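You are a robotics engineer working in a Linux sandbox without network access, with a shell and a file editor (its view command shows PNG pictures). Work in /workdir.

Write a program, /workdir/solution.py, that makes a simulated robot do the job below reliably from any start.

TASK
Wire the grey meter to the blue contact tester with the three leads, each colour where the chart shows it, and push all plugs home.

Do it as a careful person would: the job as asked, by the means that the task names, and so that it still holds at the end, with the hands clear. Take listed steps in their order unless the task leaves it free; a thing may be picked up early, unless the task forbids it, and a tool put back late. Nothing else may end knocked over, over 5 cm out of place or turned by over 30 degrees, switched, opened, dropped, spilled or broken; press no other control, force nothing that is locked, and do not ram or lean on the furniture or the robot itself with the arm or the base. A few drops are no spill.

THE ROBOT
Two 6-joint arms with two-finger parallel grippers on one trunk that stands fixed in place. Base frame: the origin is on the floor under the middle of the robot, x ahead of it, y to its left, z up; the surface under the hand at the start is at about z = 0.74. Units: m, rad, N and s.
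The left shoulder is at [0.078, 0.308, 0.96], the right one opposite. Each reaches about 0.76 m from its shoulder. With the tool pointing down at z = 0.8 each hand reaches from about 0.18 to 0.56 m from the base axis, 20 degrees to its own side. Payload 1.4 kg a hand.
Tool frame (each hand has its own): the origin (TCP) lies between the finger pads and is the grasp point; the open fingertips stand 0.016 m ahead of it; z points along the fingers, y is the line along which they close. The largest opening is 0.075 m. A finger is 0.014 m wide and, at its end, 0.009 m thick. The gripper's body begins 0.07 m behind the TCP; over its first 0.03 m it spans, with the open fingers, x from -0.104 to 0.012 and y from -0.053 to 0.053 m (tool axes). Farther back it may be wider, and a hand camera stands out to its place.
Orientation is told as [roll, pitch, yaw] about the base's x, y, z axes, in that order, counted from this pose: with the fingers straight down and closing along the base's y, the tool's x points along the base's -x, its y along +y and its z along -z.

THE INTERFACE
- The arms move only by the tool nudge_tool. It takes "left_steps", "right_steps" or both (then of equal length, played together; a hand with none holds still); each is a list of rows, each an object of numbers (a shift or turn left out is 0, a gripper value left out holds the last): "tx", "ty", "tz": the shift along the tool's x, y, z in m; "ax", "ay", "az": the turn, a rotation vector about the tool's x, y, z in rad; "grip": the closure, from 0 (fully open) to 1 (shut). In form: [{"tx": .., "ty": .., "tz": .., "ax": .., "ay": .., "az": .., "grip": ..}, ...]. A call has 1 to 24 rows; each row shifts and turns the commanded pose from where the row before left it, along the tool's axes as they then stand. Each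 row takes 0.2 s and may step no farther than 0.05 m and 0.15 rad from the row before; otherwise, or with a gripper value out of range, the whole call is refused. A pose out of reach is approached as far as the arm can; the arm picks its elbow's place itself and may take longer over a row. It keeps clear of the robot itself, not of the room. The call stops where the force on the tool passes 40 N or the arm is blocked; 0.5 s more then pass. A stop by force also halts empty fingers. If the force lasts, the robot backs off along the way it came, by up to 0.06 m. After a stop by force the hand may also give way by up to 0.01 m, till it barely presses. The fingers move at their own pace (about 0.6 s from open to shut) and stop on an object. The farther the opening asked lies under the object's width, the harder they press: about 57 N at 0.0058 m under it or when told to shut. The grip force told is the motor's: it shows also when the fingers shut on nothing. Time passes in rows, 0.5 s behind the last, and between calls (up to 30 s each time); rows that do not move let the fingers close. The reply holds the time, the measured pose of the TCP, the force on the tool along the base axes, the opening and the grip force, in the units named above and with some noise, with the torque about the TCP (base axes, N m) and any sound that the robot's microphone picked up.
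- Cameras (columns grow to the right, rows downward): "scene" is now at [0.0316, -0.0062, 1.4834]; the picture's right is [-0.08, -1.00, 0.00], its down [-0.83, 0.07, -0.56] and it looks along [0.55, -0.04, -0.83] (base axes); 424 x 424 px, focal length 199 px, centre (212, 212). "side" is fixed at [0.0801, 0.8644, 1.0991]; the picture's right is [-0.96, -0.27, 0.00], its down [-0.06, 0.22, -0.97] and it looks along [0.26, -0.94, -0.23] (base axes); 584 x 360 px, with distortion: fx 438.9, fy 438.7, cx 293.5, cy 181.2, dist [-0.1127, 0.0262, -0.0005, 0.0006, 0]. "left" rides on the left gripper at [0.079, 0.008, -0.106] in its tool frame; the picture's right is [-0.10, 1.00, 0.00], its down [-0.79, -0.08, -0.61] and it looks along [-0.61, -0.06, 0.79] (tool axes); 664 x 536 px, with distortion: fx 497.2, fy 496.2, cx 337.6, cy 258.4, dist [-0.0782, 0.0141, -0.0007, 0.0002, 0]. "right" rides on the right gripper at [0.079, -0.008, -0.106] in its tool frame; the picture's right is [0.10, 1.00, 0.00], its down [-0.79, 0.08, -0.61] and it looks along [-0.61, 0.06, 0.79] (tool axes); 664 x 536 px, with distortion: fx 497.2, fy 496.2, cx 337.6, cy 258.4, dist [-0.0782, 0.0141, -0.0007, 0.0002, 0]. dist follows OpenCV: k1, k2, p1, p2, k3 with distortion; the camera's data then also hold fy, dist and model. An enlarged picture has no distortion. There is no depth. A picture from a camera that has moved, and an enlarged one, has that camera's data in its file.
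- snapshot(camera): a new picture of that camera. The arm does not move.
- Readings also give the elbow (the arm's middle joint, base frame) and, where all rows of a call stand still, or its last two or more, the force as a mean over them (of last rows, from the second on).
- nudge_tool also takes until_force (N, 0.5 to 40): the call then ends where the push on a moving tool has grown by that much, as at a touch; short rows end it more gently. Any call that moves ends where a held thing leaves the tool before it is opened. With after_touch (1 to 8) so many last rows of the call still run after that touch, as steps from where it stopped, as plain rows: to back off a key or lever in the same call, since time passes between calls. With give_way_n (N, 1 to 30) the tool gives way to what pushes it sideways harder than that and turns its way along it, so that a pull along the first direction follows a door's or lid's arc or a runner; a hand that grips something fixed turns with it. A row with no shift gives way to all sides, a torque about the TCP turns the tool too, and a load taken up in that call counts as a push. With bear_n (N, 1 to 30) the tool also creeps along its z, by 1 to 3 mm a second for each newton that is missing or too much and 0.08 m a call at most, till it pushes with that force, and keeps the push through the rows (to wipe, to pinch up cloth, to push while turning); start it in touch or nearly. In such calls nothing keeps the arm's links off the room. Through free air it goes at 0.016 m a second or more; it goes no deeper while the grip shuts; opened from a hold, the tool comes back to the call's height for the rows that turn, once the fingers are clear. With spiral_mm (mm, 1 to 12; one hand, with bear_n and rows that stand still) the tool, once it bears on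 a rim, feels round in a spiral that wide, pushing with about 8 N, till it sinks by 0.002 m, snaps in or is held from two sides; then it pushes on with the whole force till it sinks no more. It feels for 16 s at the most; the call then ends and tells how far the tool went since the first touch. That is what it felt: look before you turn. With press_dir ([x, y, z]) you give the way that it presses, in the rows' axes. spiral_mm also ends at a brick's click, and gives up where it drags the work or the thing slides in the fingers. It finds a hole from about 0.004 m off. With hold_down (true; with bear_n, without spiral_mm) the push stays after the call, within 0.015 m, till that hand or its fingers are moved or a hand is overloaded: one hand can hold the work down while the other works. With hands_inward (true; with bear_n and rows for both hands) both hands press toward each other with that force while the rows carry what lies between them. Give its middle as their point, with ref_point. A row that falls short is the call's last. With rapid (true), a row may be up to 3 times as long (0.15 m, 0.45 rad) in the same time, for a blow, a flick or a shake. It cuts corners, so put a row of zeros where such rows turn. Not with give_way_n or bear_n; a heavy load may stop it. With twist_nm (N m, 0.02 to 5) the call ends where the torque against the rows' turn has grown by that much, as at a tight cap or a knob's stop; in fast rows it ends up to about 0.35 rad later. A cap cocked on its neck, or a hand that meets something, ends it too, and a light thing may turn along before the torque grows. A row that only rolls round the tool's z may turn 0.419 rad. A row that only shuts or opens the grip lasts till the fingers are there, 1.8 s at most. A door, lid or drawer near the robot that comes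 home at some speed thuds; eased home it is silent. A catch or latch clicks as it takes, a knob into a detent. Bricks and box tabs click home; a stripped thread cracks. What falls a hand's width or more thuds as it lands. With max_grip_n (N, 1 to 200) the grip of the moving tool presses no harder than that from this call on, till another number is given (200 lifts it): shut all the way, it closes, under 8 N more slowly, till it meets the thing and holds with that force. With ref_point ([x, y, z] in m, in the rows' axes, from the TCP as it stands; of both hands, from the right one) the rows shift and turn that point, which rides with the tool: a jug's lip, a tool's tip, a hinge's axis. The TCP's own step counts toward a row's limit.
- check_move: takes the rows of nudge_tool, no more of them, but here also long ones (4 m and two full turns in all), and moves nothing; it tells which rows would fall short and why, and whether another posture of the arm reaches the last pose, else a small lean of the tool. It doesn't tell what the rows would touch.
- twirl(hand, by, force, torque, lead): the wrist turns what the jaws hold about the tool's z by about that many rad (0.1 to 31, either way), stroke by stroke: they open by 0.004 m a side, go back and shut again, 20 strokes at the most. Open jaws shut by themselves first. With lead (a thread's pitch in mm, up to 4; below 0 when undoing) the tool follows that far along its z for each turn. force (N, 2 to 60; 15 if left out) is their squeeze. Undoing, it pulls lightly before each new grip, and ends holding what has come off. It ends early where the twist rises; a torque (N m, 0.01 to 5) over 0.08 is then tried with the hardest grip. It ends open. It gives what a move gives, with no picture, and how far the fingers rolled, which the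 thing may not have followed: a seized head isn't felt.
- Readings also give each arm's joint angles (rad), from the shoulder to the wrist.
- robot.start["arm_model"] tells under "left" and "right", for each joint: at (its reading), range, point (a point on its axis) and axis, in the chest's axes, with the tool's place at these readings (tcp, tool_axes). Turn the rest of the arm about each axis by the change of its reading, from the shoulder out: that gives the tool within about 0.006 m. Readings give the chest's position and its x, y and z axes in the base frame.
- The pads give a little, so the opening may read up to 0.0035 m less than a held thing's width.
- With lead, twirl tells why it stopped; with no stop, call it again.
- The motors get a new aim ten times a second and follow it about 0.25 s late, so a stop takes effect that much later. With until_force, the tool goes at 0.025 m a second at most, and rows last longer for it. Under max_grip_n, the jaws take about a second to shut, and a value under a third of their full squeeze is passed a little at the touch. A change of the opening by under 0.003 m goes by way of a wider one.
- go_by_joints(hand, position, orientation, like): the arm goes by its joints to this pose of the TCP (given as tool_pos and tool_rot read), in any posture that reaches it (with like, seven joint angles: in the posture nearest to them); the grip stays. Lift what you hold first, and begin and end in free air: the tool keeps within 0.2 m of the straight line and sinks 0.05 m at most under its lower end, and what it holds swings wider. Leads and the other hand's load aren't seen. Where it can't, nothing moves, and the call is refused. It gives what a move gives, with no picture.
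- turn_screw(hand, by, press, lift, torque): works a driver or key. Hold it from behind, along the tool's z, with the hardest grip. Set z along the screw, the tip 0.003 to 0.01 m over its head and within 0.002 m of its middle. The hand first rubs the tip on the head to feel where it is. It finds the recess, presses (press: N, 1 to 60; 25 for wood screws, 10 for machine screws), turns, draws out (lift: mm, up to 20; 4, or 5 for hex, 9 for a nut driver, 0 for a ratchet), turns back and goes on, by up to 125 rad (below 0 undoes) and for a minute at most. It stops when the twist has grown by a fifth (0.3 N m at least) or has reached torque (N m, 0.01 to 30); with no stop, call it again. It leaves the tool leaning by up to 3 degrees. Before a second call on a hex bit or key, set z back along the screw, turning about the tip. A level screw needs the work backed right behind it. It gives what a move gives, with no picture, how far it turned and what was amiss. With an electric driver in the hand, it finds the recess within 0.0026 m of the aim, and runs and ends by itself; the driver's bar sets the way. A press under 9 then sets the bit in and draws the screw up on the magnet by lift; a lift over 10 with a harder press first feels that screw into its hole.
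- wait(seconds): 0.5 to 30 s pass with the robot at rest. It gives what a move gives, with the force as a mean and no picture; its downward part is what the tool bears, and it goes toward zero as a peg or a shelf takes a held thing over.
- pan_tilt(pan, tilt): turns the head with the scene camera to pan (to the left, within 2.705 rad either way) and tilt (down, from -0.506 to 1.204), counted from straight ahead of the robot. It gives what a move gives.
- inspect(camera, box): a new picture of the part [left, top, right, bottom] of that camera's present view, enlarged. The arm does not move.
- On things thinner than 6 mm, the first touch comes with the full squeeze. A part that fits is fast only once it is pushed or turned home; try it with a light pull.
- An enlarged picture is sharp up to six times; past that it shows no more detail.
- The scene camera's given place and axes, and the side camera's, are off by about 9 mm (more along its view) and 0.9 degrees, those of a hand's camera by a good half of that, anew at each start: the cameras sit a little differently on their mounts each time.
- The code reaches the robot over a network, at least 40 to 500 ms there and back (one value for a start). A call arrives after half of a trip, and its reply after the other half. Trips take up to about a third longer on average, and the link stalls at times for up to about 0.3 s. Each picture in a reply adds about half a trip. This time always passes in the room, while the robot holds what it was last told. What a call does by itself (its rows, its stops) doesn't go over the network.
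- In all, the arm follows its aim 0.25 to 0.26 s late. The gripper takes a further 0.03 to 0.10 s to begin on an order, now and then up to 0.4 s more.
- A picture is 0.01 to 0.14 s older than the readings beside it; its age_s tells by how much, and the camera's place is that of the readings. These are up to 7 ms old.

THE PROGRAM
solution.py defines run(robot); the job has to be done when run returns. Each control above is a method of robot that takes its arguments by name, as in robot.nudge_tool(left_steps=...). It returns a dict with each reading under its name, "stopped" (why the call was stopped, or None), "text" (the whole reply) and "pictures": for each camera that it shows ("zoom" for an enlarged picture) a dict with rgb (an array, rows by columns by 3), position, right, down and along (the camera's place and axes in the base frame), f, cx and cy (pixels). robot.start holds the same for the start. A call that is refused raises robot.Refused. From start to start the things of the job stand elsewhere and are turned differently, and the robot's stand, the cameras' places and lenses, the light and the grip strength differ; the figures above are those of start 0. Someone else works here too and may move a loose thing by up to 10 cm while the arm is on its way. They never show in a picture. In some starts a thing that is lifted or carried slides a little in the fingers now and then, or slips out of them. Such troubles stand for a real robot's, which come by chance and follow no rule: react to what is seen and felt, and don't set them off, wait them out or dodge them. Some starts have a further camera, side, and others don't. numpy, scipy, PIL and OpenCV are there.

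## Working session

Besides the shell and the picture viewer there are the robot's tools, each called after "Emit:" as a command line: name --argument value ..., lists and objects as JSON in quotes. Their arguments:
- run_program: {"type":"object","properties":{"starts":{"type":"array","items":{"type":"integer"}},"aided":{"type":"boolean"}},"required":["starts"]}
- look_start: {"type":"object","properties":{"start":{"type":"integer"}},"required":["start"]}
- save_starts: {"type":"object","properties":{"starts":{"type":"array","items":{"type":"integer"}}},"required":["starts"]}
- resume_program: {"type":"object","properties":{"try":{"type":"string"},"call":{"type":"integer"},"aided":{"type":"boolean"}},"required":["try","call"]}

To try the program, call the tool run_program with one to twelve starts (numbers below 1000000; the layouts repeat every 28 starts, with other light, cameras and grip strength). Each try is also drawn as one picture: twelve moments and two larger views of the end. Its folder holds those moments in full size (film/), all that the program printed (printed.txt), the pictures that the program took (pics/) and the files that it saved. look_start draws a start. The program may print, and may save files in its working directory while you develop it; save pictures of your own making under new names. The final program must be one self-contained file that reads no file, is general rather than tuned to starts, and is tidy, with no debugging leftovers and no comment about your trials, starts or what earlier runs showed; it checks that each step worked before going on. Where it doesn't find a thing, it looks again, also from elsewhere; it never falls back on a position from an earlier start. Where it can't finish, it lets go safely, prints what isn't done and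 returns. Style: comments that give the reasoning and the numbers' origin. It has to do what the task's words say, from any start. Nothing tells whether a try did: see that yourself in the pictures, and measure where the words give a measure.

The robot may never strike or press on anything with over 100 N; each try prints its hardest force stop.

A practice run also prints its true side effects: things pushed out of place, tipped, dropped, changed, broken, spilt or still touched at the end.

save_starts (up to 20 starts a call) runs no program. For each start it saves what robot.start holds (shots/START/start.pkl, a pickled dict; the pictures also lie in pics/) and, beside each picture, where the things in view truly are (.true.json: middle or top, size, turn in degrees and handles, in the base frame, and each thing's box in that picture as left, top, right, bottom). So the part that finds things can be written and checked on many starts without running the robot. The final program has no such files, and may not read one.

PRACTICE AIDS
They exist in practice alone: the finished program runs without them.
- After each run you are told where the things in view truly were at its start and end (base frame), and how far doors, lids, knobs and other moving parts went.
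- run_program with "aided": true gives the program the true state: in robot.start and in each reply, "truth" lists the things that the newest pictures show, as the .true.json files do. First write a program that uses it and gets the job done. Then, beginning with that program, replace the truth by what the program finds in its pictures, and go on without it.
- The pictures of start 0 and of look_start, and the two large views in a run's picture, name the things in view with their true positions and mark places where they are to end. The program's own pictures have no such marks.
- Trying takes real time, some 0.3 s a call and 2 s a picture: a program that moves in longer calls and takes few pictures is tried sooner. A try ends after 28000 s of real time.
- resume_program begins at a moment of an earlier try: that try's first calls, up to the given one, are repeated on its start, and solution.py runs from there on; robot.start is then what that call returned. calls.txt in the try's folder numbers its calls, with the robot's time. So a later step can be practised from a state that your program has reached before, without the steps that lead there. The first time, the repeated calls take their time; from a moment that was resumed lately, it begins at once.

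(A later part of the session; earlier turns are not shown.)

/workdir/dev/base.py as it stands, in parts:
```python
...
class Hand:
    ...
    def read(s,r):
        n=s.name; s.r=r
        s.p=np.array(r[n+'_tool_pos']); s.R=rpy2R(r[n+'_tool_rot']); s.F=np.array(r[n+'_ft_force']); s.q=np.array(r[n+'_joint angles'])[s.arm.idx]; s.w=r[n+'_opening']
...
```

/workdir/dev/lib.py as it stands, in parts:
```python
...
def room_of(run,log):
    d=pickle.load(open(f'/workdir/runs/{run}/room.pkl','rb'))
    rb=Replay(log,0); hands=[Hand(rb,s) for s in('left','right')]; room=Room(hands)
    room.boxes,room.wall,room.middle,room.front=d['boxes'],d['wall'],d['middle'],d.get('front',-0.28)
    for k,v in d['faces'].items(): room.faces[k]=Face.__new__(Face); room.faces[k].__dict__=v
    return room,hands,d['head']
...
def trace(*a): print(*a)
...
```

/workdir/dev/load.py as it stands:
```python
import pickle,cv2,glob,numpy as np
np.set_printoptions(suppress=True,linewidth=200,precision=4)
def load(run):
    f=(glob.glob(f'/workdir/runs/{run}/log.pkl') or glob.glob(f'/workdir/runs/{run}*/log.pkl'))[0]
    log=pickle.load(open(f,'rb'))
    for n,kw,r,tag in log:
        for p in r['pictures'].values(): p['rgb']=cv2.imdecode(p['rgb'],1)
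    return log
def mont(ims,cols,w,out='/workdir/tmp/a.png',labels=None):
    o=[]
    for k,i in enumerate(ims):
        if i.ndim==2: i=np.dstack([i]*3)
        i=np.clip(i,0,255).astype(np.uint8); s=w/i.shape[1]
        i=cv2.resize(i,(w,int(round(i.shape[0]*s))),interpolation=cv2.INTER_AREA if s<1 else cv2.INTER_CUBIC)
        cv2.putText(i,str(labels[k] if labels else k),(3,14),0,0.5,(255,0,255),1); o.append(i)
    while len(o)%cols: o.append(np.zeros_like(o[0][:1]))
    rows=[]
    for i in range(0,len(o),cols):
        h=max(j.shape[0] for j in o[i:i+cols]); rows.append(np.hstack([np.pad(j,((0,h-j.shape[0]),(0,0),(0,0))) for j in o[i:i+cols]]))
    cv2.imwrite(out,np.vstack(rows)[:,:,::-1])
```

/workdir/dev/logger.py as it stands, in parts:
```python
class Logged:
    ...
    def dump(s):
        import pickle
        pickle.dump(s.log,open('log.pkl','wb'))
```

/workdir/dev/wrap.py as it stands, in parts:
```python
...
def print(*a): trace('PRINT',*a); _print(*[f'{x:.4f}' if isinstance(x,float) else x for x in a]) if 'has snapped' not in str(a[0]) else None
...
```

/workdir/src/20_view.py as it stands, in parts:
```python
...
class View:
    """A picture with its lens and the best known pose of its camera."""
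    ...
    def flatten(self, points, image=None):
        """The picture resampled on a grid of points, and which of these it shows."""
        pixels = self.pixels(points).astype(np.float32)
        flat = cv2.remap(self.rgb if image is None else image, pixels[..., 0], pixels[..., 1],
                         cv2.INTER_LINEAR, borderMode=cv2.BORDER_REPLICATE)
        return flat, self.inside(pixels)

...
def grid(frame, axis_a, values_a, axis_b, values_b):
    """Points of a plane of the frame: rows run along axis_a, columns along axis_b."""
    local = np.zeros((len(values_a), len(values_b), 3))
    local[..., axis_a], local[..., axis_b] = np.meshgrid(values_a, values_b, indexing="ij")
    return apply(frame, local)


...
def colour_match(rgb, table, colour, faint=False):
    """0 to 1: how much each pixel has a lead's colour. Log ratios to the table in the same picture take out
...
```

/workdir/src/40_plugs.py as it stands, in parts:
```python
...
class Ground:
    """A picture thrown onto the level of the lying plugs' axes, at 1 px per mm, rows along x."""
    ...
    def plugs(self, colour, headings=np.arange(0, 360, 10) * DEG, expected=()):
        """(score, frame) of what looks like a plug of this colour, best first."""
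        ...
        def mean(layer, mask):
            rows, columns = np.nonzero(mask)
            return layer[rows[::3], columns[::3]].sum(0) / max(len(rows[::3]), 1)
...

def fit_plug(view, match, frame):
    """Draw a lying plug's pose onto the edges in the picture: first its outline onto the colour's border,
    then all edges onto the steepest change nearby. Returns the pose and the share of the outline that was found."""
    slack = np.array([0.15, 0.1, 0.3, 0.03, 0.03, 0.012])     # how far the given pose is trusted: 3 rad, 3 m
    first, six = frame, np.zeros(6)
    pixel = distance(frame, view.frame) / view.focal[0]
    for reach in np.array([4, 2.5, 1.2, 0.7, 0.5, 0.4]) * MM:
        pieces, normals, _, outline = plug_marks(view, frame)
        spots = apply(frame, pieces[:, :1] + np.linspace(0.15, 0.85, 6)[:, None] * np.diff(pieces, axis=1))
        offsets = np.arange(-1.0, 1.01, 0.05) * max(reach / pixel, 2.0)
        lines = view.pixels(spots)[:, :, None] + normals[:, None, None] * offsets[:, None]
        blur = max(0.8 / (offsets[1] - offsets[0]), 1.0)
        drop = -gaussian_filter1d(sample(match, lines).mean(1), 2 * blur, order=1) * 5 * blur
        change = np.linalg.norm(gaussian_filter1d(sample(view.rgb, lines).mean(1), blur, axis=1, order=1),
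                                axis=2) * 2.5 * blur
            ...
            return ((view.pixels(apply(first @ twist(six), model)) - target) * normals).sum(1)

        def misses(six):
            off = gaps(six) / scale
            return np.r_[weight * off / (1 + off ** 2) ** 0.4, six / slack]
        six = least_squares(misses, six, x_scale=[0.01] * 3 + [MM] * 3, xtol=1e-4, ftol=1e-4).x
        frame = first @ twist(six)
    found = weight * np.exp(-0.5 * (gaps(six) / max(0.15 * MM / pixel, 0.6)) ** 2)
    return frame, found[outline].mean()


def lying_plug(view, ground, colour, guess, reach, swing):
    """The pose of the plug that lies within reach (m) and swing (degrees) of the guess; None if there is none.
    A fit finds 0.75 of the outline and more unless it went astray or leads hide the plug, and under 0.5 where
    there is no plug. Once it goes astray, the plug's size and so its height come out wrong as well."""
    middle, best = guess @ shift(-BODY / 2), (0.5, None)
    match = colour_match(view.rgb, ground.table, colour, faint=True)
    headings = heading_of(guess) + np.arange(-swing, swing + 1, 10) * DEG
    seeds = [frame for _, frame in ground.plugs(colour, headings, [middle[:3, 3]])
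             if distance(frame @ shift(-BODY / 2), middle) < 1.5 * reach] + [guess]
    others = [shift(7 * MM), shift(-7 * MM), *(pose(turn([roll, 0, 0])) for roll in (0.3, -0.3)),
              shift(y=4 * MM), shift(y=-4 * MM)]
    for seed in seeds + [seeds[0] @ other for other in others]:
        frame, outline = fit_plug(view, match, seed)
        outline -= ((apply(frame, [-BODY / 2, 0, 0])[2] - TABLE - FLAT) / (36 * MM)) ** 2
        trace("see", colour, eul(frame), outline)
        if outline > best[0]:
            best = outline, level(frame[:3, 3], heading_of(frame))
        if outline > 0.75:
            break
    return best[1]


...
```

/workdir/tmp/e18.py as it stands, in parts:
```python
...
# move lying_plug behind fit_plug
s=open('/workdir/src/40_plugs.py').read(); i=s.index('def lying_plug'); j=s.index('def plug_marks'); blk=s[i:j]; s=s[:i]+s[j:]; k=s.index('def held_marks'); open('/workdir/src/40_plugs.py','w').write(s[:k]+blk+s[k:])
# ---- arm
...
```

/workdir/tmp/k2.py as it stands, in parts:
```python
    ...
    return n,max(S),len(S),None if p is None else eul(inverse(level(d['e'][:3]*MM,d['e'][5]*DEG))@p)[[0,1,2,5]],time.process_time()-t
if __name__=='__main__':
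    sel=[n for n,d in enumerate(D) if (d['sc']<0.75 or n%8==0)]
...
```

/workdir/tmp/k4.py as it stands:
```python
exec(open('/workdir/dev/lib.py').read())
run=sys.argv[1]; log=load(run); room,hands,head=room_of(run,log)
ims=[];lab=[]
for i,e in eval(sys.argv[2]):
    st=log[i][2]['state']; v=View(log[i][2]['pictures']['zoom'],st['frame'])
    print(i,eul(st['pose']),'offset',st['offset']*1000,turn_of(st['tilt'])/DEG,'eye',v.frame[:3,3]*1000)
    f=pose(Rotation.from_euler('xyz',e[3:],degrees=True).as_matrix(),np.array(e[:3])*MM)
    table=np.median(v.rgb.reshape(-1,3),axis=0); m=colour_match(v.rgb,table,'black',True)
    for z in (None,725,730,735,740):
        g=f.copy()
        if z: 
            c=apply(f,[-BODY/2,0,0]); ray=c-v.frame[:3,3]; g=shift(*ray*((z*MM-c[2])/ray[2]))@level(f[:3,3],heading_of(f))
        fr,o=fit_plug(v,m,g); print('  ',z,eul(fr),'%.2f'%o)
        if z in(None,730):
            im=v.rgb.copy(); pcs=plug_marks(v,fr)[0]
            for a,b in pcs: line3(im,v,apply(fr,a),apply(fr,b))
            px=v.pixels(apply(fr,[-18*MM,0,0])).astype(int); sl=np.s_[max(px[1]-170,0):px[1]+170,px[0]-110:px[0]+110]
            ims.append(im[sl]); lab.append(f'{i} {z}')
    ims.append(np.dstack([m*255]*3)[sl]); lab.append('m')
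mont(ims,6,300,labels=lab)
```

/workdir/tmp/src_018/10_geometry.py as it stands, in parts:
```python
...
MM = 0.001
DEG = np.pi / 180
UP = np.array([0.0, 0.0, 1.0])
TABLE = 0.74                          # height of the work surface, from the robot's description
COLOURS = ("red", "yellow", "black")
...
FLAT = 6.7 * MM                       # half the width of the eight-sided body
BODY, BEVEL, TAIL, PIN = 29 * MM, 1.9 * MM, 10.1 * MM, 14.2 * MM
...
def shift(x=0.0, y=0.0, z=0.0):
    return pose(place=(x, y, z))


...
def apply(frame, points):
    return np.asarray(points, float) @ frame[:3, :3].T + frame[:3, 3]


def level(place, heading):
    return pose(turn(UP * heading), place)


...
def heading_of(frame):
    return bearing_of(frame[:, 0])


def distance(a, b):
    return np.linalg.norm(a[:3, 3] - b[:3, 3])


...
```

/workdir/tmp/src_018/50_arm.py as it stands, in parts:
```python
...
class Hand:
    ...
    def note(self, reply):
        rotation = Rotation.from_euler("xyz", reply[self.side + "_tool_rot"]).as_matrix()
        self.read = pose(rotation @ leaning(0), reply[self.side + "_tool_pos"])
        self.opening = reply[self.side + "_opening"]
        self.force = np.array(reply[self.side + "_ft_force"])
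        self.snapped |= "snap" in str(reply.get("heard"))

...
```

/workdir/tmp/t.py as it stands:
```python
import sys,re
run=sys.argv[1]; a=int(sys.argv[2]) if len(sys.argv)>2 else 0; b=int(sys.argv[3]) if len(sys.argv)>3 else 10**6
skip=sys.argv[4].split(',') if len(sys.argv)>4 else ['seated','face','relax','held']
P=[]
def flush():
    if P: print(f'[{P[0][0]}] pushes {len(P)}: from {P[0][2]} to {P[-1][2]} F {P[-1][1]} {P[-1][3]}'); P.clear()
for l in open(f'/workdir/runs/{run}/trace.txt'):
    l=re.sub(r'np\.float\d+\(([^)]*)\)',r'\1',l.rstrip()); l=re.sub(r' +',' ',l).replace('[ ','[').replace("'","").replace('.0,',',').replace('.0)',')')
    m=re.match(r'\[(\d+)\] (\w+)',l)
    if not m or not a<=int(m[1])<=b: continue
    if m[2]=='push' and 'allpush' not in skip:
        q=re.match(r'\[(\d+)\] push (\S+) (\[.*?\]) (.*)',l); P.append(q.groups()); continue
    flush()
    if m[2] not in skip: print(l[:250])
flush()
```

```bash
cd /workdir && cat src/30_boxes.py src/45_survey.py; cat dev/truth.py dev/ed.py
```

```text
# ---------------------------------------------------------------- seeing the boxes

def socket_rows(view, middle, reach):
    """(score, frame) of every row of four dark discs at the sockets' height, best first."""
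    span = np.arange(-reach, reach, MM)
    points = grid(shift(middle[0], middle[1], SOCKET_Z), 0, span, 1, span)
    flat, shown = view.flatten(points)
    light = np.log(flat.max(2) + 10)
    # On this level plane an upright disc is drawn out along the line of sight by 1 / slope.
    sight = np.r_[middle[:2], SOCKET_Z] - view.frame[:3, 3]
    slope, along = -sight[2] / np.linalg.norm(sight[:2]), unit(sight[:2])
    x, y = np.mgrid[-30:31, -30:31]
    a, b = (x * along[0] + y * along[1]) * slope, y * along[0] - x * along[1]
    radius, sector = np.hypot(a, b), np.floor(np.arctan2(a, b) / (np.pi / 3)) % 6
    # A disc (8.4 mm) is darker than the face in every direction, which a letter or a lead is not.
    around = np.min([mean_under(light, (radius > 10.5) & (radius < 13) & (sector == i))
                     for i in range(6)], axis=0)
    within = np.max([mean_under(light, (radius > 3) & (radius < 7) & (sector // 2 == i))
                     for i in range(3)], axis=0)
    found = peaks((around - within) * shown, 0.2, 15, 40)
    spots = np.array([points[row, column] for row, column, _ in found]).reshape(-1, 3)
    rows = []
    for i, j in itertools.combinations(range(len(spots)), 2):
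        # A hand camera that is not yet levelled misjudges the pitch by up to a fifth.
        if 0.8 < np.linalg.norm(spots[i] - spots[j]) / (3 * PITCH) < 1.25:
            gaps = np.linalg.norm(np.linspace(spots[i], spots[j], 4)[:, None] - spots, axis=2)
            if gaps.min(1).max() < 4 * MM:
                four = gaps.argmin(1)
                centre, inward = spots[four].mean(0), unit(np.cross(spots[i] - spots[j], UP))
                if inward @ (centre - view.frame[:3, 3]) < 0:
                    inward, four = -inward, four[::-1]
                frame = level(centre, bearing_of(inward))
                rows.append((min(found[k][2] for k in four), frame, view.pixels(spots[four])))
    return sorted(rows, key=lambda row: -row[0])


def face_name(view, frame):
    """Which box a face belongs to, by the colour between its sockets."""
    between = apply(frame, [[0, y, z] for y in (-PITCH, 0, PITCH) for z in (-8 * MM, 0)])
    red, _, blue = np.median(sample(view.rgb, view.pixels(between)), axis=0)
    return "tester" if blue > 1.8 * red else "meter"      # about 3 for the blue, 1.1 for the grey


def fit_frame(view, frame, model, pixels, scale, slack):
    """The frame that puts the model's points on these pixels. Points off by much more than scale
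    count little; slack (rad, m) is how far the given frame is trusted."""
    def misses(six):
        off = (view.pixels(apply(frame @ twist(six), model)) - pixels) / scale
        soft = off / (1 + (off ** 2).sum(1, keepdims=True)) ** 0.4
        return np.r_[soft.ravel(), six / np.repeat(slack, 3)]
    return frame @ twist(least_squares(misses, np.zeros(6), x_scale=np.repeat(slack, 3)).x)


def fit_rings(view, frame, pixels):
    """A face's full pose from the outlines of its four discs, or None if they do not fit."""
    centres = np.c_[np.zeros(4), SOCKET_Y, np.zeros(4)]
    frame = fit_frame(view, frame, centres, pixels, 3.0, (0.1, 0.05))
    angles = np.linspace(0, 2 * np.pi, 48, endpoint=False)
    spokes = np.c_[0 * angles, np.cos(angles), np.sin(angles)]
    for reach in (2.5 * MM, 1.5 * MM, 1.2 * MM):
        radii = RING + np.linspace(-reach, reach, 41)
        lines = centres[:, None, None] + spokes[None, :, None] * radii[None, None, :, None]
        # Blue is the channel in which both faces are lighter than the discs.
        profiles = sample(view.rgb[..., 2], view.pixels(apply(frame, lines)))
        edge, _ = summit(gaussian_filter1d(profiles, 3, order=1))
        rim = centres[:, None] + spokes * np.interp(edge, np.arange(41), radii)[..., None]
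        seen = view.pixels(apply(frame, rim))

        def misses(x):                # blur moves the outline alike all round: x[6] takes that up
            face = frame @ twist(x)
            local = apply(inverse(face), view.on_plane(seen, face[:3, 3], face[:3, 0]))
            return (np.linalg.norm(local - centres[:, None], axis=2) - RING - x[6]).ravel() / (0.1 * MM)
        fit = least_squares(misses, np.zeros(7), loss="cauchy", x_scale=[0.01] * 3 + [MM] * 4)
        frame = frame @ twist(fit.x)
    return frame if np.abs(fit.fun).reshape(4, -1).mean(1).max() < 2.5 else None


class Face:
    """A box's front as first seen, cut into patches. Once plugs and fingers hide the discs, the
    lettering still tells where the face is."""

    STEP = MM / 3
    HALF = 18                         # a patch is 12 mm wide: about one letter

    def __init__(self, view, frame):
        self.heights = np.arange(32 * MM, -42 * MM, -self.STEP)
        self.widths = np.arange(95 * MM, -95 * MM, -self.STEP)
        flat, shown = view.flatten(grid(frame, 2, self.heights, 1, self.widths))
        self.image = cv2.GaussianBlur(flat.mean(2), (0, 0), 1.0)
        size = 2 * self.HALF + 1
        whole = cv2.erode(shown.astype(np.uint8), np.ones((size, size)), borderValue=0)
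        detail = cv2.cornerMinEigenVal(self.image, size - 10) * whole
        self.spots = [spot[:2] for spot in peaks(detail, 0.12 * detail.max(), 16, 90)]

    def matches(self, view, frame, reach):
        """The patches that show again within reach of where the frame puts them."""
        pad, half = int(reach / self.STEP), self.HALF
        heights = self.heights[0] - self.STEP * np.arange(-pad, len(self.heights) + pad)
        widths = self.widths[0] - self.STEP * np.arange(-pad, len(self.widths) + pad)
        flat, shown = view.flatten(grid(frame, 2, heights, 1, widths))
        image = cv2.GaussianBlur(flat.mean(2), (0, 0), 1.0)
        model, seen = [], []
        for row, column in self.spots:
            patch = self.image[row - half:row + half + 1, column - half:column + half + 1]
            window = image[row - half:row + half + 2 * pad + 1, column - half:column + half + 2 * pad + 1]
            score = cv2.matchTemplate(window, patch, cv2.TM_CCOEFF_NORMED)
            i, j = np.unravel_index(score.argmax(), score.shape)
            whole = shown[row + i - half:row + i + half + 1, column + j - half:column + j + half + 1].all()
            if score[i, j] > 0.8 and whole and 0 < min(i, j) and max(i, j) < 2 * pad:
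                model.append([0, self.widths[column], self.heights[row]])
                seen.append([0, self.widths[column] - self.STEP * (summit(score[i])[0] - pad),
                             self.heights[row] - self.STEP * (summit(score[:, j])[0] - pad)])
        return np.reshape(model, (-1, 3)), np.reshape(seen, (-1, 3))

    def track(self, view, frame, reach):
        """The face's pose, if it lies within reach of this frame; else None."""
        pixel = np.linalg.norm(frame[:3, 3] - view.frame[:3, 3]) / view.focal[0]
        for reach, scale in ((reach, 1.5 * MM), (3 * MM, 0.4 * MM), (1.5 * MM, 0.15 * MM)):
            model, seen = self.matches(view, frame, reach)
            if len(model) < 8:
                return None
            pixels = view.pixels(apply(frame, seen))
            # Discs and letters repeat, so start from the shift that most patches agree on.
            moves = seen - model
            agree = np.linalg.norm(moves[:, None] - moves, axis=2) < 4 * MM
            frame = frame @ shift(*np.median(moves[agree[agree.sum(1).argmax()]], axis=0))
            frame = fit_frame(view, frame, model, pixels, scale / pixel, (3 * DEG, 20 * MM))
        good = np.linalg.norm(view.pixels(apply(frame, model)) - pixels, axis=1) * pixel < 0.35 * MM
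        # A pose needs points that are spread both ways over the face.
        if good.sum() < 8 or np.any(np.ptp(model[good, 1:], axis=0) < (40 * MM, 15 * MM)):
            return None
        return frame

    def search(self, view, frame):
        """The face's rough pose after its box was shifted by up to 0.12 m and turned by up to 25 degrees
        from this frame; None if the picture does not show it."""
        def details(image):           # light and shade over more than a letter's width do not count
            return np.clip(image - cv2.GaussianBlur(image, (0, 0), 4), -25, 25)
        pattern = details(cv2.resize(self.image, None, fx=1 / 6, fy=1 / 6, interpolation=cv2.INTER_AREA))
        heights = self.heights[3] - 2 * MM * np.arange(-25, pattern.shape[0] + 25)
        widths = self.widths[3] - 2 * MM * np.arange(-65, pattern.shape[1] + 65)
        pixels = 2 * MM * view.focal[0] / distance(frame, view.frame)
        grey, best = cv2.GaussianBlur(view.rgb.mean(2), (0, 0), 0.4 * pixels), (0.35, None)
        for depth, heading in itertools.product(np.arange(-120, 121, 20) * MM, np.arange(-24, 25, 6) * DEG):
            plane = frame @ level([depth, 0, 0], heading)
            flat = details(view.flatten(grid(plane, 2, heights, 1, widths), grey)[0])
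            _, score, _, (column, row) = cv2.minMaxLoc(cv2.matchTemplate(flat, pattern, cv2.TM_CCOEFF_NORMED))
            if score > best[0]:
                best = score, plane @ shift(0, (65 - column) * 2 * MM, (25 - row) * 2 * MM)
        return best[1]


# ---------------------------------------------------------------- the head's camera

def box_spans(name, margin=0.0):
    return ((-margin, BOX_DEPTH + margin), (-BOX_HALF_WIDTH - margin, BOX_HALF_WIDTH + margin),
            (TABLE - SOCKET_Z, BOX_TOP[name] + margin))


def box_corners(name, frame, margin=0.0):
    return apply(frame, cuboid(*box_spans(name, margin)))


def enlarged(robot, points):
    """The head's view, with the part that shows these points pieced together from enlarged pictures.
    Tiles of 125 px make a plug ten pixels wide."""
    view = View(robot.snapshot(camera="scene")["pictures"]["scene"])
    pixels = np.clip(view.pixels(points), 0, view.size)
    low, high = pixels.min(0), pixels.max(0)
    counts = np.maximum(np.ceil((high - low) / 125), 1).astype(int)
    size = max(int(((high - low) / counts).max()) + 4, 71)
    corners = [np.clip(np.linspace(a, b - size, n) if n > 1 else [(a + b - size) / 2], 0, limit - size)
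               for a, b, n, limit in zip(low, high, counts, view.size)]
    view.rgb = cv2.resize(view.rgb, None, fx=4, fy=4)
    view.size, view.focal, view.centre = view.size * 4, view.focal * 4, view.centre * 4 + 1.5
    for left, top in itertools.product(*corners):
        box = [int(left), int(top), int(left) + size, int(top) + size]
        tile = View(robot.inspect(camera="scene", box=box)["pictures"]["zoom"])
        scale = view.focal / tile.focal
        cv2.warpAffine(tile.rgb, np.c_[np.diag(scale), view.centre - scale * tile.centre],
                       tuple(map(int, view.size)), view.rgb, borderMode=cv2.BORDER_TRANSPARENT)
    return view


def blue_patches(rgb):
    """(middle, left, top, width, height) of the blue patches in a picture, largest first. The blue
    paint's log ratio of blue to red lies about 1 over that of white and grey things."""
    blueness = np.log((rgb[..., 2] + 8) / (rgb[..., 0] + 8))
    mask = (blueness > np.percentile(blueness, 70) + 0.4).astype(np.uint8)
    _, _, stats, middles = cv2.connectedComponentsWithStats(cv2.morphologyEx(mask, cv2.MORPH_CLOSE, np.ones((3, 3))))
    return [(middles[i], *stats[i, :4]) for i in np.argsort(-stats[1:, 4]) + 1 if stats[i, 4] > 80]


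def boxes_in(view, near):
    """The frames of the boxes that stand within 0.4 m of this point, by name."""
    boxes = {}
    for _, frame, _ in socket_rows(view, near, 0.4):
        boxes.setdefault(face_name(view, frame), frame)
    return boxes


def wall_in(view, middle, table):
    """A frame on the table's right edge, where a tan wall rises: x along it, y away from it."""
    def share(frame):
        """Along how much of this line there is table inside and a warmer colour outside."""
        flat, _ = view.flatten(grid(frame, 0, np.arange(-0.22, 0.16, 0.01), 1, np.arange(-0.68, -0.12, 0.002)))
        tint = np.log((flat + 8) / (table + 8))
        warm = tint[..., 0] - tint[..., 2]
        inside = (np.abs(warm) < 0.15) & (np.abs(tint[..., 1]) < 0.6)
        runs = [cv2.blur(part.astype(np.float32), (12, 1)) for part in (warm > 0.2, inside)]
        return (runs[0][:, :-12] * runs[1][:, 12:]).mean(0)
    frames = [middle @ level([0, 0, 0], heading) for heading in np.arange(-25, 25.5, 0.5) * DEG]
    shares = np.array([share(frame) for frame in frames])
    i, j = np.unravel_index(shares.argmax(), shares.shape)
    return frames[i] @ shift(y=-0.68 + (j + 5.5) * 0.002) if shares[i, j] > 0.25 else None


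def front_in(view, middle):
    """Where along the frame's x the table's front edge lies: its side is dark."""
    depths = np.arange(-0.2, -0.36, -0.002)
    flat, _ = view.flatten(grid(middle, 0, depths, 1, np.arange(-0.35, 0.35, 0.005)))
    # The plate may hide half of the edge, and is dark too.
    light = np.percentile(np.log(flat[..., 0] + 8), 70, axis=1)
    return depths[np.argmax(light < light[0] - 0.3) - 1]


def chart_in(view, frame):
    """{colour: (meter's socket, tester's socket)} as the chart shows it, or None. The chart has a row of
    eight dots, the last four on a blue panel, in the order of the sockets; each wire ends in two of them.
    frame stands on the table under the chart and faces it."""
    flat, _ = view.flatten(grid(frame, 2, np.arange(0.60, 0.15, -MM), 1, np.arange(0.42, -0.42, -MM)))
    panels = blue_patches(flat)
    if not panels:
        return None
    _, left, top, width, height = panels[0]
    # A dot's radius is a twentieth of the panel's width; the row lies in the panel's lowest quarter.
    y, x = np.mgrid[-20:21, -20:21]
    radius = np.hypot(x, y) / (0.052 * width)
    smooth = cv2.GaussianBlur(np.log(flat + 20), (0, 0), 0.8)
    edges = np.minimum(np.hypot(*np.gradient(smooth, axis=(0, 1))).max(2), 0.1)
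    sector = np.floor(np.arctan2(y, x) / (np.pi / 2) + 0.5) % 4
    score = np.min([mean_under(edges, (np.abs(radius - 1) < 0.25) & (sector == i)) for i in range(4)], axis=0) \
        - mean_under(edges, radius < 0.4)
    score[:top + int(0.7 * height)], score[top + int(1.02 * height):] = 0, 0
    score[:, left + width:], score[:, :max(left - int(1.5 * width), 0)] = 0, 0
    dots = np.array(sorted(peaks(score, 0.015, 0.15 * width, 8), key=lambda dot: dot[1])).reshape(-1, 3)
    if len(dots) < 8 or np.sum(dots[:, 1] > left) != 4:
        return None
    steps = np.diff(dots[:, 1].reshape(2, 4))
    if np.any(np.ptp(steps, axis=1) > 0.25 * steps.mean(1)):
        return None
    inks = np.array([flat[int(row) - 2:int(row) + 3, int(column) - 2:int(column) + 3].mean((0, 1))
                     for row, column, _ in dots])
    paper = inks[inks.min(1).argmax()]                        # an unused socket's dot is white
    names = np.select([colour_match(inks, paper, "red") > 0.6, colour_match(inks, paper, "yellow") > 0.6,
                       (inks / paper).max(1) < 0.45], COLOURS, "").reshape(2, 4)
    if any(np.any((names == colour).sum(1) != 1) for colour in COLOURS):
        return None
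    return {colour: tuple(map(int, (names == colour).argmax(1))) for colour in COLOURS}


def truth_wiring(s):
    """a Wiring whose room is the truth of this start"""
    class R: pass
    r=R(); r.start=start(s); W=Wiring(r); room=W.room; W.jobs=list(JOBS); W.plugs=[]
    for t in things(s):
        h=(t['yaw']+90)*DEG
        if 'plug' in t['name']: W.plugs.append((t['name'].split()[0],level([*t['centre'][:2],TABLE+FLAT],h)@shift(14*MM)))
        for n in('meter','tester'):
            if n in t['name']: room.boxes[n]=level([*t['centre'][:2],SOCKET_Z],h)@shift(-65*MM)
    if 'meter' not in room.boxes: room.boxes['meter']=room.boxes['tester']@shift(0,.235); print(s,'no meter')
    m,t=room.boxes['meter'],room.boxes['tester']; mid=level([*(m+t)[:2,3]/2,TABLE],heading_of(m+t))
    room.middle=level(mid[:3,3],{1:-45,16:-48,20:-45,24:-45,8:48}.get(s,0)*DEG); room.wall=room.middle@shift(y=-.385); room.front=-0.27; W.wall_seen=0
    for h in W.hands: h.levelled=True; h.opening=OPENING
    return W
def sub(f,a,b,n=1):
    f='/workdir/src/'+f; s=open(f).read(); assert s.count(a)>=1,(f,a); assert n==0 or s.count(a)==n,(f,a,s.count(a)); open(f,'w').write(s.replace(a,b))
def between(f,a,b,new):
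    """replace from the start of a up to (not including) b"""
    f='/workdir/src/'+f; s=open(f).read(); i=s.index(a); j=s.index(b,i) if b else len(s); open(f,'w').write(s[:i]+new+s[j:])
```

```bash
cd /workdir && python tmp/t.py 018_start55 200 420 | head -70; ls -la tmp/sees.pkl; grep -l "sees.pkl" tmp/*.py
```

```text
[200] pushes 1: from [-0.4 3.2 1.3] to [-0.4 3.2 1.3] F 8.00 [-8.6 1.2 2.2]
[203] stays [-2.7 0. -0.1 0.3 0.1 0. ]
[210] regrip 12.00 [-36.5 0. 9.6 180. 45. 180. ] -2.70 0.80
[211] pushes 7: from [-1.6 1.2 1.1] to [2.2 2.1 1.9] F 8.00 [-7.8 0.9 0.5] snap
[219] PRINT The red plug has snapped into the meters socket 1.
[225] loose [(black, 0.85, 284, 287, 20), (red, 0.91, 566, -378, 0)]
[225] JOB (black, meter, 3) left [284.3 286.6 746.7 0. 0. 20. ] carry 5.78
[227] see black [289.7 303.8 733.2 1.6 -3.5 17.7] 0.72
[227] see black [282.7 284.9 748.4 0.4 -0.2 19. ] 0.15
[227] see black [292.4 304.7 732.2 1.2 -3.5 17.7] 0.46
[227] see black [276.4 297.6 751.9 -3.3 -3.8 17.9] 0.41
[227] see black [289.7 303.8 733.3 1.8 -3.3 17.8] 0.72
[227] see black [281. 299.1 750.5 -10.4 1.7 18.5] 0.56
[227] see black [289.5 303.7 733.9 1.6 -5.5 17.7] 0.74
[227] see black [268.4 293.2 775.3 2.2 0.4 18. ] -0.06
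[230] see black [278.9 300.2 743.8 1.5 -2.2 17.8] 0.75
[230] plan carry 6.08 0.00 [-12.5 0. 10.1 180. -8. 180. ] slide 0.00 0.00 0.00
[242] grip -2.62 0.00 [-0.1 0.7 0. ]
[242] PRINT Trying again: the fingers did not get the black plug.
[242] EXC
[248] loose [(black, 0.85, 284, 287, 20), (red, 0.93, 567, -378, 0)]
[248] JOB (red, tester, 1) right [567.2 -378.4 746.7 0. 0. 0. ] drag 9.0
[264] drag 2.19 2.90 [415.5 -347.7 755.1 180. 45. 130. ] [376.9 -301.7 765.1 180. 45. 130. ] 0.00065833
[272] loose [(black, 0.86, 284, 287, 20), (red, 0.95, 524, -358, 0)]
[272] JOB (red, tester, 1) right [524.2 -358.4 746.7 0. 0. 0. ] plug 0.91
[276] see red [526. -362.2 745.3 -3.4 -0.9 -4.1] 0.91
[278] see red [525.4 -362.2 747.2 0.2 0.5 -3.5] 0.90
[278] plan plug 1.06 0.00 [-34.5 0. 10.1 180. 40. 180. ] slide 0.00 0.00 0.00
[287] grip 0.19 12.20 [-0.2 -0.4 2.1]
[294] line 0.00 0.00
[296] line 0.00 0.00
[299] line 0.00 0.00
[302] pushes 12: from [-13.5 0.4 2. ] to [1.4 -0.3 1. ] F 8.00 [-10. -1.2 0.7] snap
[315] PRINT The red plug has snapped into the testers socket 2.
[321] loose [(black, 0.85, 284, 287, 20)]
[321] JOB (black, meter, 3) left [284.3 286.6 746.7 0. 0. 20. ] carry 8.78
[324] see black [289.2 304.4 733.2 1.5 -5.1 18. ] 0.73
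[324] see black [282.6 284. 747.4 0. -0.1 17.7] 0.26
[324] see black [290.3 305. 730.6 1.6 0.9 18.3] 0.69
[324] see black [278.6 298.8 754.1 -4. -1.3 18.4] 0.51
[324] see black [279.1 299.3 753.2 9.8 -1.8 18.7] 0.56
[324] see black [280.3 299.4 751.1 -22.9 -1. 18.3] 0.57
[324] see black [283.2 301.3 745.1 -1.5 -2.6 18.5] 0.54
[324] see black [279.8 297.3 753.2 4.9 -0. 17.8] 0.43
[327] see black [277.6 300.3 746.3 -3.4 -3.3 17.8] 0.68
[327] see black [280.9 301.3 745.9 -5.7 -0.5 17.9] 0.61
[327] see black [280.7 301.1 744.9 -6.8 2.2 18. ] 0.63
[327] see black [279.9 300.9 745. -6.6 1.7 17.8] 0.66
[327] see black [281.7 301.3 739.3 12.3 -9.4 19. ] 0.64
[327] see black [281.5 301. 738. -20. -2.5 18.1] 0.66
[327] see black [275.9 308.3 744.7 -1.8 -0.2 28.8] 0.23
[327] see black [277.6 300.3 746.3 -3.4 -3.3 17.8] 0.68
[327] plan carry 9.09 0.00 [-12.5 0. 10.1 180. -8. 180. ] slide 0.00 0.00 0.00
[338] grip -3.08 0.00 [-0.2 0.1 -0.4]
[338] PRINT Trying again: the fingers did not get the black plug.
[338] EXC
[344] loose [(black, 0.83, 284, 286, 20)]
[344] JOB (black, meter, 3) right [284.3 285.6 746.7 0. 0. 20. ] drag 9.40025
[359] STOP stopped in row 1 (right hand): the held thing left the tool; the commanded pose is now the measured one [-0.7 -1.5 -0.3]
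[359] drag 4.40 3.50 [240.5 137.6 755.1 180. 45. -50. ] [266.2 107. 765.1 180. 45. -50. ] 0.21
[360] STOP stopped in row 1 (right hand): the held thing left the tool; the commanded pose is now the measured one [0. -0.6 1.3]
[360] PRINT Trying again: the right arm was stopped (stopped in row 1 (right hand): the held thing left the tool; the commanded pose is now the measured one).
[360] EXC
[367] loose [(black, 0.78, 282, 284, 20)]
[367] JOB (black, meter, 3) left [282.3 283.6 746.7 0. 0. 20. ] carry 11.86
[370] see black [288.9 303.4 733.2 1.7 -3.5 20.3] 0.69
[370] see black [283.1 283.3 745.9 0.5 -0.4 18.4] 0.19
[370] see black [290. 303.9 731. 1.9 -1.3 20.3] 0.65
[370] see black [275. 296.7 751.9 -3.4 1.2 20.6] 0.45
[370] see black [273.6 295.1 763.8 17.5 2.5 20.4] 0.37
-rw-r--r-- 1 agent agent 318889001 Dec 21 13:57 tmp/sees.pkl
tmp/bk0.py
tmp/bk1.py
tmp/bk2.py
tmp/k2.py
```

```bash
cd /workdir && cat tmp/bk0.py; python tmp/k4.py 018_start55 "[(227,[289.7,303.8,733.2,1.6,-3.5,17.7]),(230,[278.9,300.2,743.8,1.5,-2.2,17.8]),(327,[277.6,300.3,746.3,-3.4,-3.3,17.8])]"
```

```text
exec(open('/workdir/dev/lib.py').read())
import re,os
out=[]
for run in sorted(os.listdir('runs')):
    if run[:3] not in('014','015','016','017'): continue
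    if not os.path.exists(f'runs/{run}/room.pkl'): continue
    log=load(run); room,hands,head=room_of(run,log)
    T=open(f'runs/{run}/trace.txt').read().split('\n')
    sees={}; last=None; first=False
    for l in T:
        m=re.match(r"\[(\d+)\] JOB \('(\w+)'.*?\[(.*?)\]",l)
        if m: last=np.array(m[3].split(),float); first=True; colour=m[2]
        m=re.match(r'\[(\d+)\] see (\w+) \[(.*?)\] (\S+)',l)
        if m:
            i=int(m[1]); sc=float(m[4]); e=np.array(m[3].split(),float)
            if i not in sees:
                if not first: last=sees[max(sees)]['e']
                sees[i]=dict(prior=level(last[:3]*MM,last[5]*DEG),first=first,colour=colour,sc=-1); first=False
            if sc>sees[i]['sc']: sees[i].update(sc=sc,e=e)
    for i,d in sees.items():
        if run=='017_start47' and i>500: continue
        st=log[i][2]['state']; h=hands[st['side']=='right']
        for k in range(i+1):
            if 'left_opening' in log[k][2]: h.note(log[k][2])
        h.tilt,h.sag=st['tilt'],st['sag']
        view=View(log[i][2]['pictures']['zoom'],st['frame']); room.boxes=dict(st['boxes'])
        reach=(45 if d['first'] else 18)*MM
        g=Ground(view,apply(d['prior'],[-BODY/2,0,0]),reach+70*MM,room,[h])
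        view.rgb=view.rgb.astype(np.uint8)
        out.append(dict(run=run,i=i,view=view.__dict__,shown=g.shown,table=g.table,reach=reach,**d))
pickle.dump(out,open('tmp/sees.pkl','wb')); print(len(out))
for c in COLOURS:
    for f in(True,False):
        a=np.array([[d['sc'],d['e'][2]] for d in out if d['colour']==c and d['first']==f]); print(c,f,len(a),np.percentile(a[:,0],[0,5,10,25,50]),np.percentile(a[:,1],[0,5,25,50,75,95,100]))
print([(n,d['run'][4:],d['i'],d['colour'][0],d['sc'],d['e'][2]) for n,d in enumerate(out) if d['sc']<0.72])
227 [ 274.2  281.5  820.7 -179.6   -0.  -159.9] offset [-3.86 -5.24 15.95] [ 2.88  5.68 -3.59] eye [190.09 261.8  929.79]
   None [289.8 303.8 733.2   1.6  -3.7  17.7] 0.88
   725 [289.8 303.8 733.2   1.6  -3.6  17.7] 0.88
   730 [289.7 303.8 733.2   1.6  -3.5  17.7] 0.88
   735 [289.7 303.8 733.2   1.6  -3.5  17.7] 0.88
   740 [289.7 303.8 733.2   1.6  -3.5  17.7] 0.88
230 [ 277.2  299.2  773.1 -179.9   -7.9 -162.3] offset [-3.86 -5.24 15.95] [ 2.88  5.68 -3.59] eye [207.59 287.34 893.  ]
   None [277.7 300.  746.3  -1.8  -3.   17.7] 0.69
   725 [279.4 300.3 743.    3.2  -3.2  17.9] 0.74
   730 [277.8 299.9 745.8  -2.6  -0.3  17.4] 0.68
   735 [277.8 299.9 745.9  -3.2  -0.2  17.4] 0.67
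   740 [277.7 299.9 746.1  -2.   -1.8  17.6] 0.70
327 [ 276.8  299.8  773.   180.    -7.8 -162.1] offset [-3.86 -5.24 15.95] [ 2.88  5.68 -3.59] eye [207.17 287.38 892.83]
   None [277.7 300.3 746.3  -3.4  -3.6  17.8] 0.68
   725 [278.7 300.6 743.9   1.5  -2.2  18. ] 0.76
   730 [277.8 300.4 745.7  -2.2  -0.5  17.7] 0.68
   735 [278.7 300.6 743.9   1.5  -2.2  18. ] 0.76
   740 [277.6 300.3 746.2  -3.6  -3.1  17.8] 0.68
```

View /workdir/tmp/a.png

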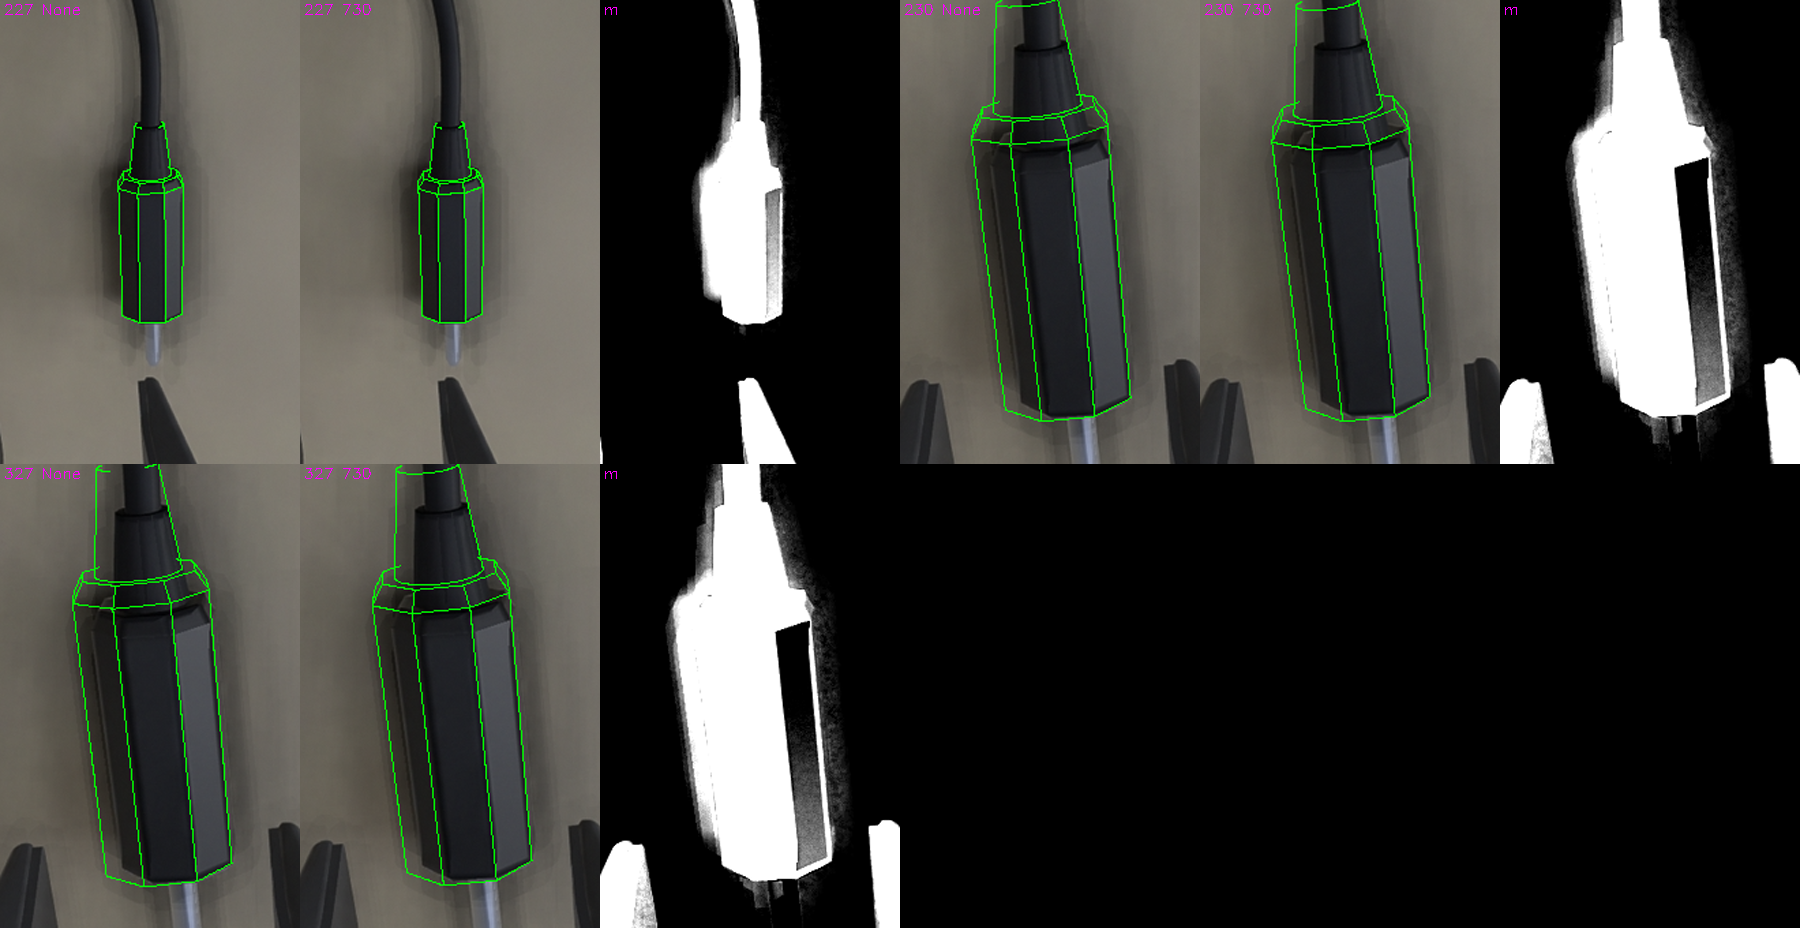

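```bash
cd /workdir && cat > tmp/bk0.py <<'E'
exec(open('/workdir/dev/lib.py').read())
import re,os
out=[]
for run in sorted(os.listdir('runs')):
    if run[:3] <'014': continue
    if not os.path.exists(f'runs/{run}/room.pkl'): continue
    log=load(run); room,hands,head=room_of(run,log)
    T=open(f'runs/{run}/trace.txt').read().split('\n')
    sees={}; last=None; first=False
    for l in T:
        m=re.match(r"\[(\d+)\] JOB \('(\w+)'.*?\[(.*?)\]",l)
        if m: last=np.array(m[3].split(),float); first=True; colour=m[2]
        m=re.match(r'\[(\d+)\] see (\w+) \[(.*?)\] (\S+)',l)
        if m:
            i=int(m[1]); sc=float(m[4]); e=np.array(m[3].split(),float)
            if i not in sees:
                if not first: last=sees[max(sees)]['e']
                sees[i]=dict(prior=level(last[:3]*MM,last[5]*DEG),first=first,colour=colour,sc=-1); first=False
            if sc>sees[i]['sc']: sees[i].update(sc=sc,e=e)
    for i,d in sees.items():
        if run=='017_start47' and i>500: continue
        if run=='018_start55' and i>700: continue
        st=log[i][2]['state']; h=hands[st['side']=='right']
        for k in range(i+1):
            if 'left_opening' in log[k][2]: h.note(log[k][2])
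        h.tilt,h.offset=st['tilt'],st.get('offset',UP*st.get('sag',0))
        view=View(log[i][2]['pictures']['zoom'],st['frame']); room.boxes=dict(st['boxes'])
        reach=(45 if d['first'] else 18)*MM
        g=Ground(view,apply(d['prior'],[-BODY/2,0,0]),reach+70*MM,room,[h])
        view.rgb=view.rgb.astype(np.uint8)
        out.append(dict(run=run,i=i,view=view.__dict__,shown=g.shown,table=g.table,reach=reach,**d))
pickle.dump(out,open('tmp/sees.pkl','wb')); print(len(out))
for c in COLOURS:
    for f in(True,False):
        a=np.array([[d['sc'],d['e'][2],d['e'][2]-d['prior'][2,3]*1000] for d in out if d['colour']==c and d['first']==f]); print(c,f,len(a),np.percentile(a[:,0],[0,5,10,25,50]),np.percentile(a[:,2],[0,5,25,50,75,95,100]))
E
time python tmp/bk0.py
```

```text
432
red True 73 [0.71 0.77 0.81 0.88 0.92] [-9.8  -8.64 -3.9  -2.1  -0.3   4.36  8.2 ]
red False 72 [0.38 0.43 0.71 0.86 0.92] [-4.6  -3.2  -0.82  1.2   2.85  5.94  8.1 ]
yellow True 63 [0.8  0.88 0.89 0.92 0.94] [-10.8   -5.57  -3.2   -1.3    1.     4.25   8.2 ]
yellow False 59 [0.68 0.8  0.87 0.92 0.94] [-6.3  -2.61 -1.3   0.3   1.75  3.56  7.8 ]
black True 89 [0.24 0.34 0.39 0.69 0.81] [-19.7  -13.5   -6.5   -2.5    0.8    5.92  12.8 ]
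black False 76 [0.34 0.52 0.6  0.72 0.82] [-13.    -5.62   0.4    2.5    5.33  11.4   13.5 ]
real	0m54.280s
user	0m40.408s
sys	0m13.554s
```

```bash
cd /workdir && cat > tmp/m1.py <<'E'
exec(open('/workdir/dev/lib.py').read())
import multiprocessing as mp, inspect
cv2.setNumThreads(1)
D=pickle.load(open('tmp/sees.pkl','rb'))
def obj(cls,d): o=cls.__new__(cls); o.__dict__=dict(d); return o
def ground_of(d,v):
    g=Ground.__new__(Ground); span=np.arange(-d['reach']-70*MM,d['reach']+70*MM,MM); m=apply(d['prior'],[-BODY/2,0,0])
    g.eye=v.frame[:3,3]; g.points=grid(shift(m[0],m[1],TABLE+FLAT),0,span,1,span); flat,_=v.flatten(g.points); g.shown=d['shown']; g.table=d['table']
    g.match={c:colour_match(flat,g.table,c)*g.shown for c in COLOURS}; return g
src=open('src/40_plugs.py').read(); a=src.index('def fit_plug'); b=src.index('def lying_plug')
exec(src[a:b].replace('def fit_plug(view, match, frame)','def fit2(view, match, frame, reaches)').replace('np.array([4, 2.5, 1.2, 0.7, 0.5, 0.4])','np.array(reaches)').replace('return frame, found[outline].mean()','return frame, found[outline].mean(), found[~outline].mean()/0.6'))
def job(n):
    d=D[n]; v=obj(View,d['view']); v.rgb=v.rgb.astype(np.float32); g=ground_of(d,v); guess=d['prior']; colour=d['colour']; swing=180 if d['first'] else 20
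    middle=guess@shift(-BODY/2)
    headings = heading_of(guess) + np.arange(-swing, swing + 1, 10) * DEG
    seeds = [frame for _, frame in g.plugs(colour, headings, [middle[:3, 3]]) if distance(frame @ shift(-BODY / 2), middle) < 1.5 * d['reach']]
    def along(f):
        c=apply(f,[-BODY/2,0,0]); ray=c-v.frame[:3,3]; return shift(*ray*((guess[2,3]-c[2])/ray[2]))@f
    seeds=[along(s) for s in seeds[:2]]+[guess]
    out=[]
    M={f:colour_match(v.rgb,g.table,colour,faint=f) for f in(False,True)}; M['mid']=(M[False]+M[True])/2
    for k,s in enumerate(seeds):
        for f in M:
            fr,o,i=fit2(v,M[f],s,[4,2.5,1.2,0.7,0.5,0.4]); out.append((k if s is not guess else 9,f,fr,o,i))
    return n,out
if __name__=='__main__':
    sel=[n for n,d in enumerate(D) if d['colour']=='black' or d['sc']<0.8 or n%10==0]
    with mp.Pool(2) as P: R=P.map(job,sel,4)
    pickle.dump(dict(R),open('tmp/m1.pkl','wb')); print(len(R))
E
time python tmp/m1.py
```

```text
212
real	3m35.016s
user	6m19.708s
sys	0m2.919s
```

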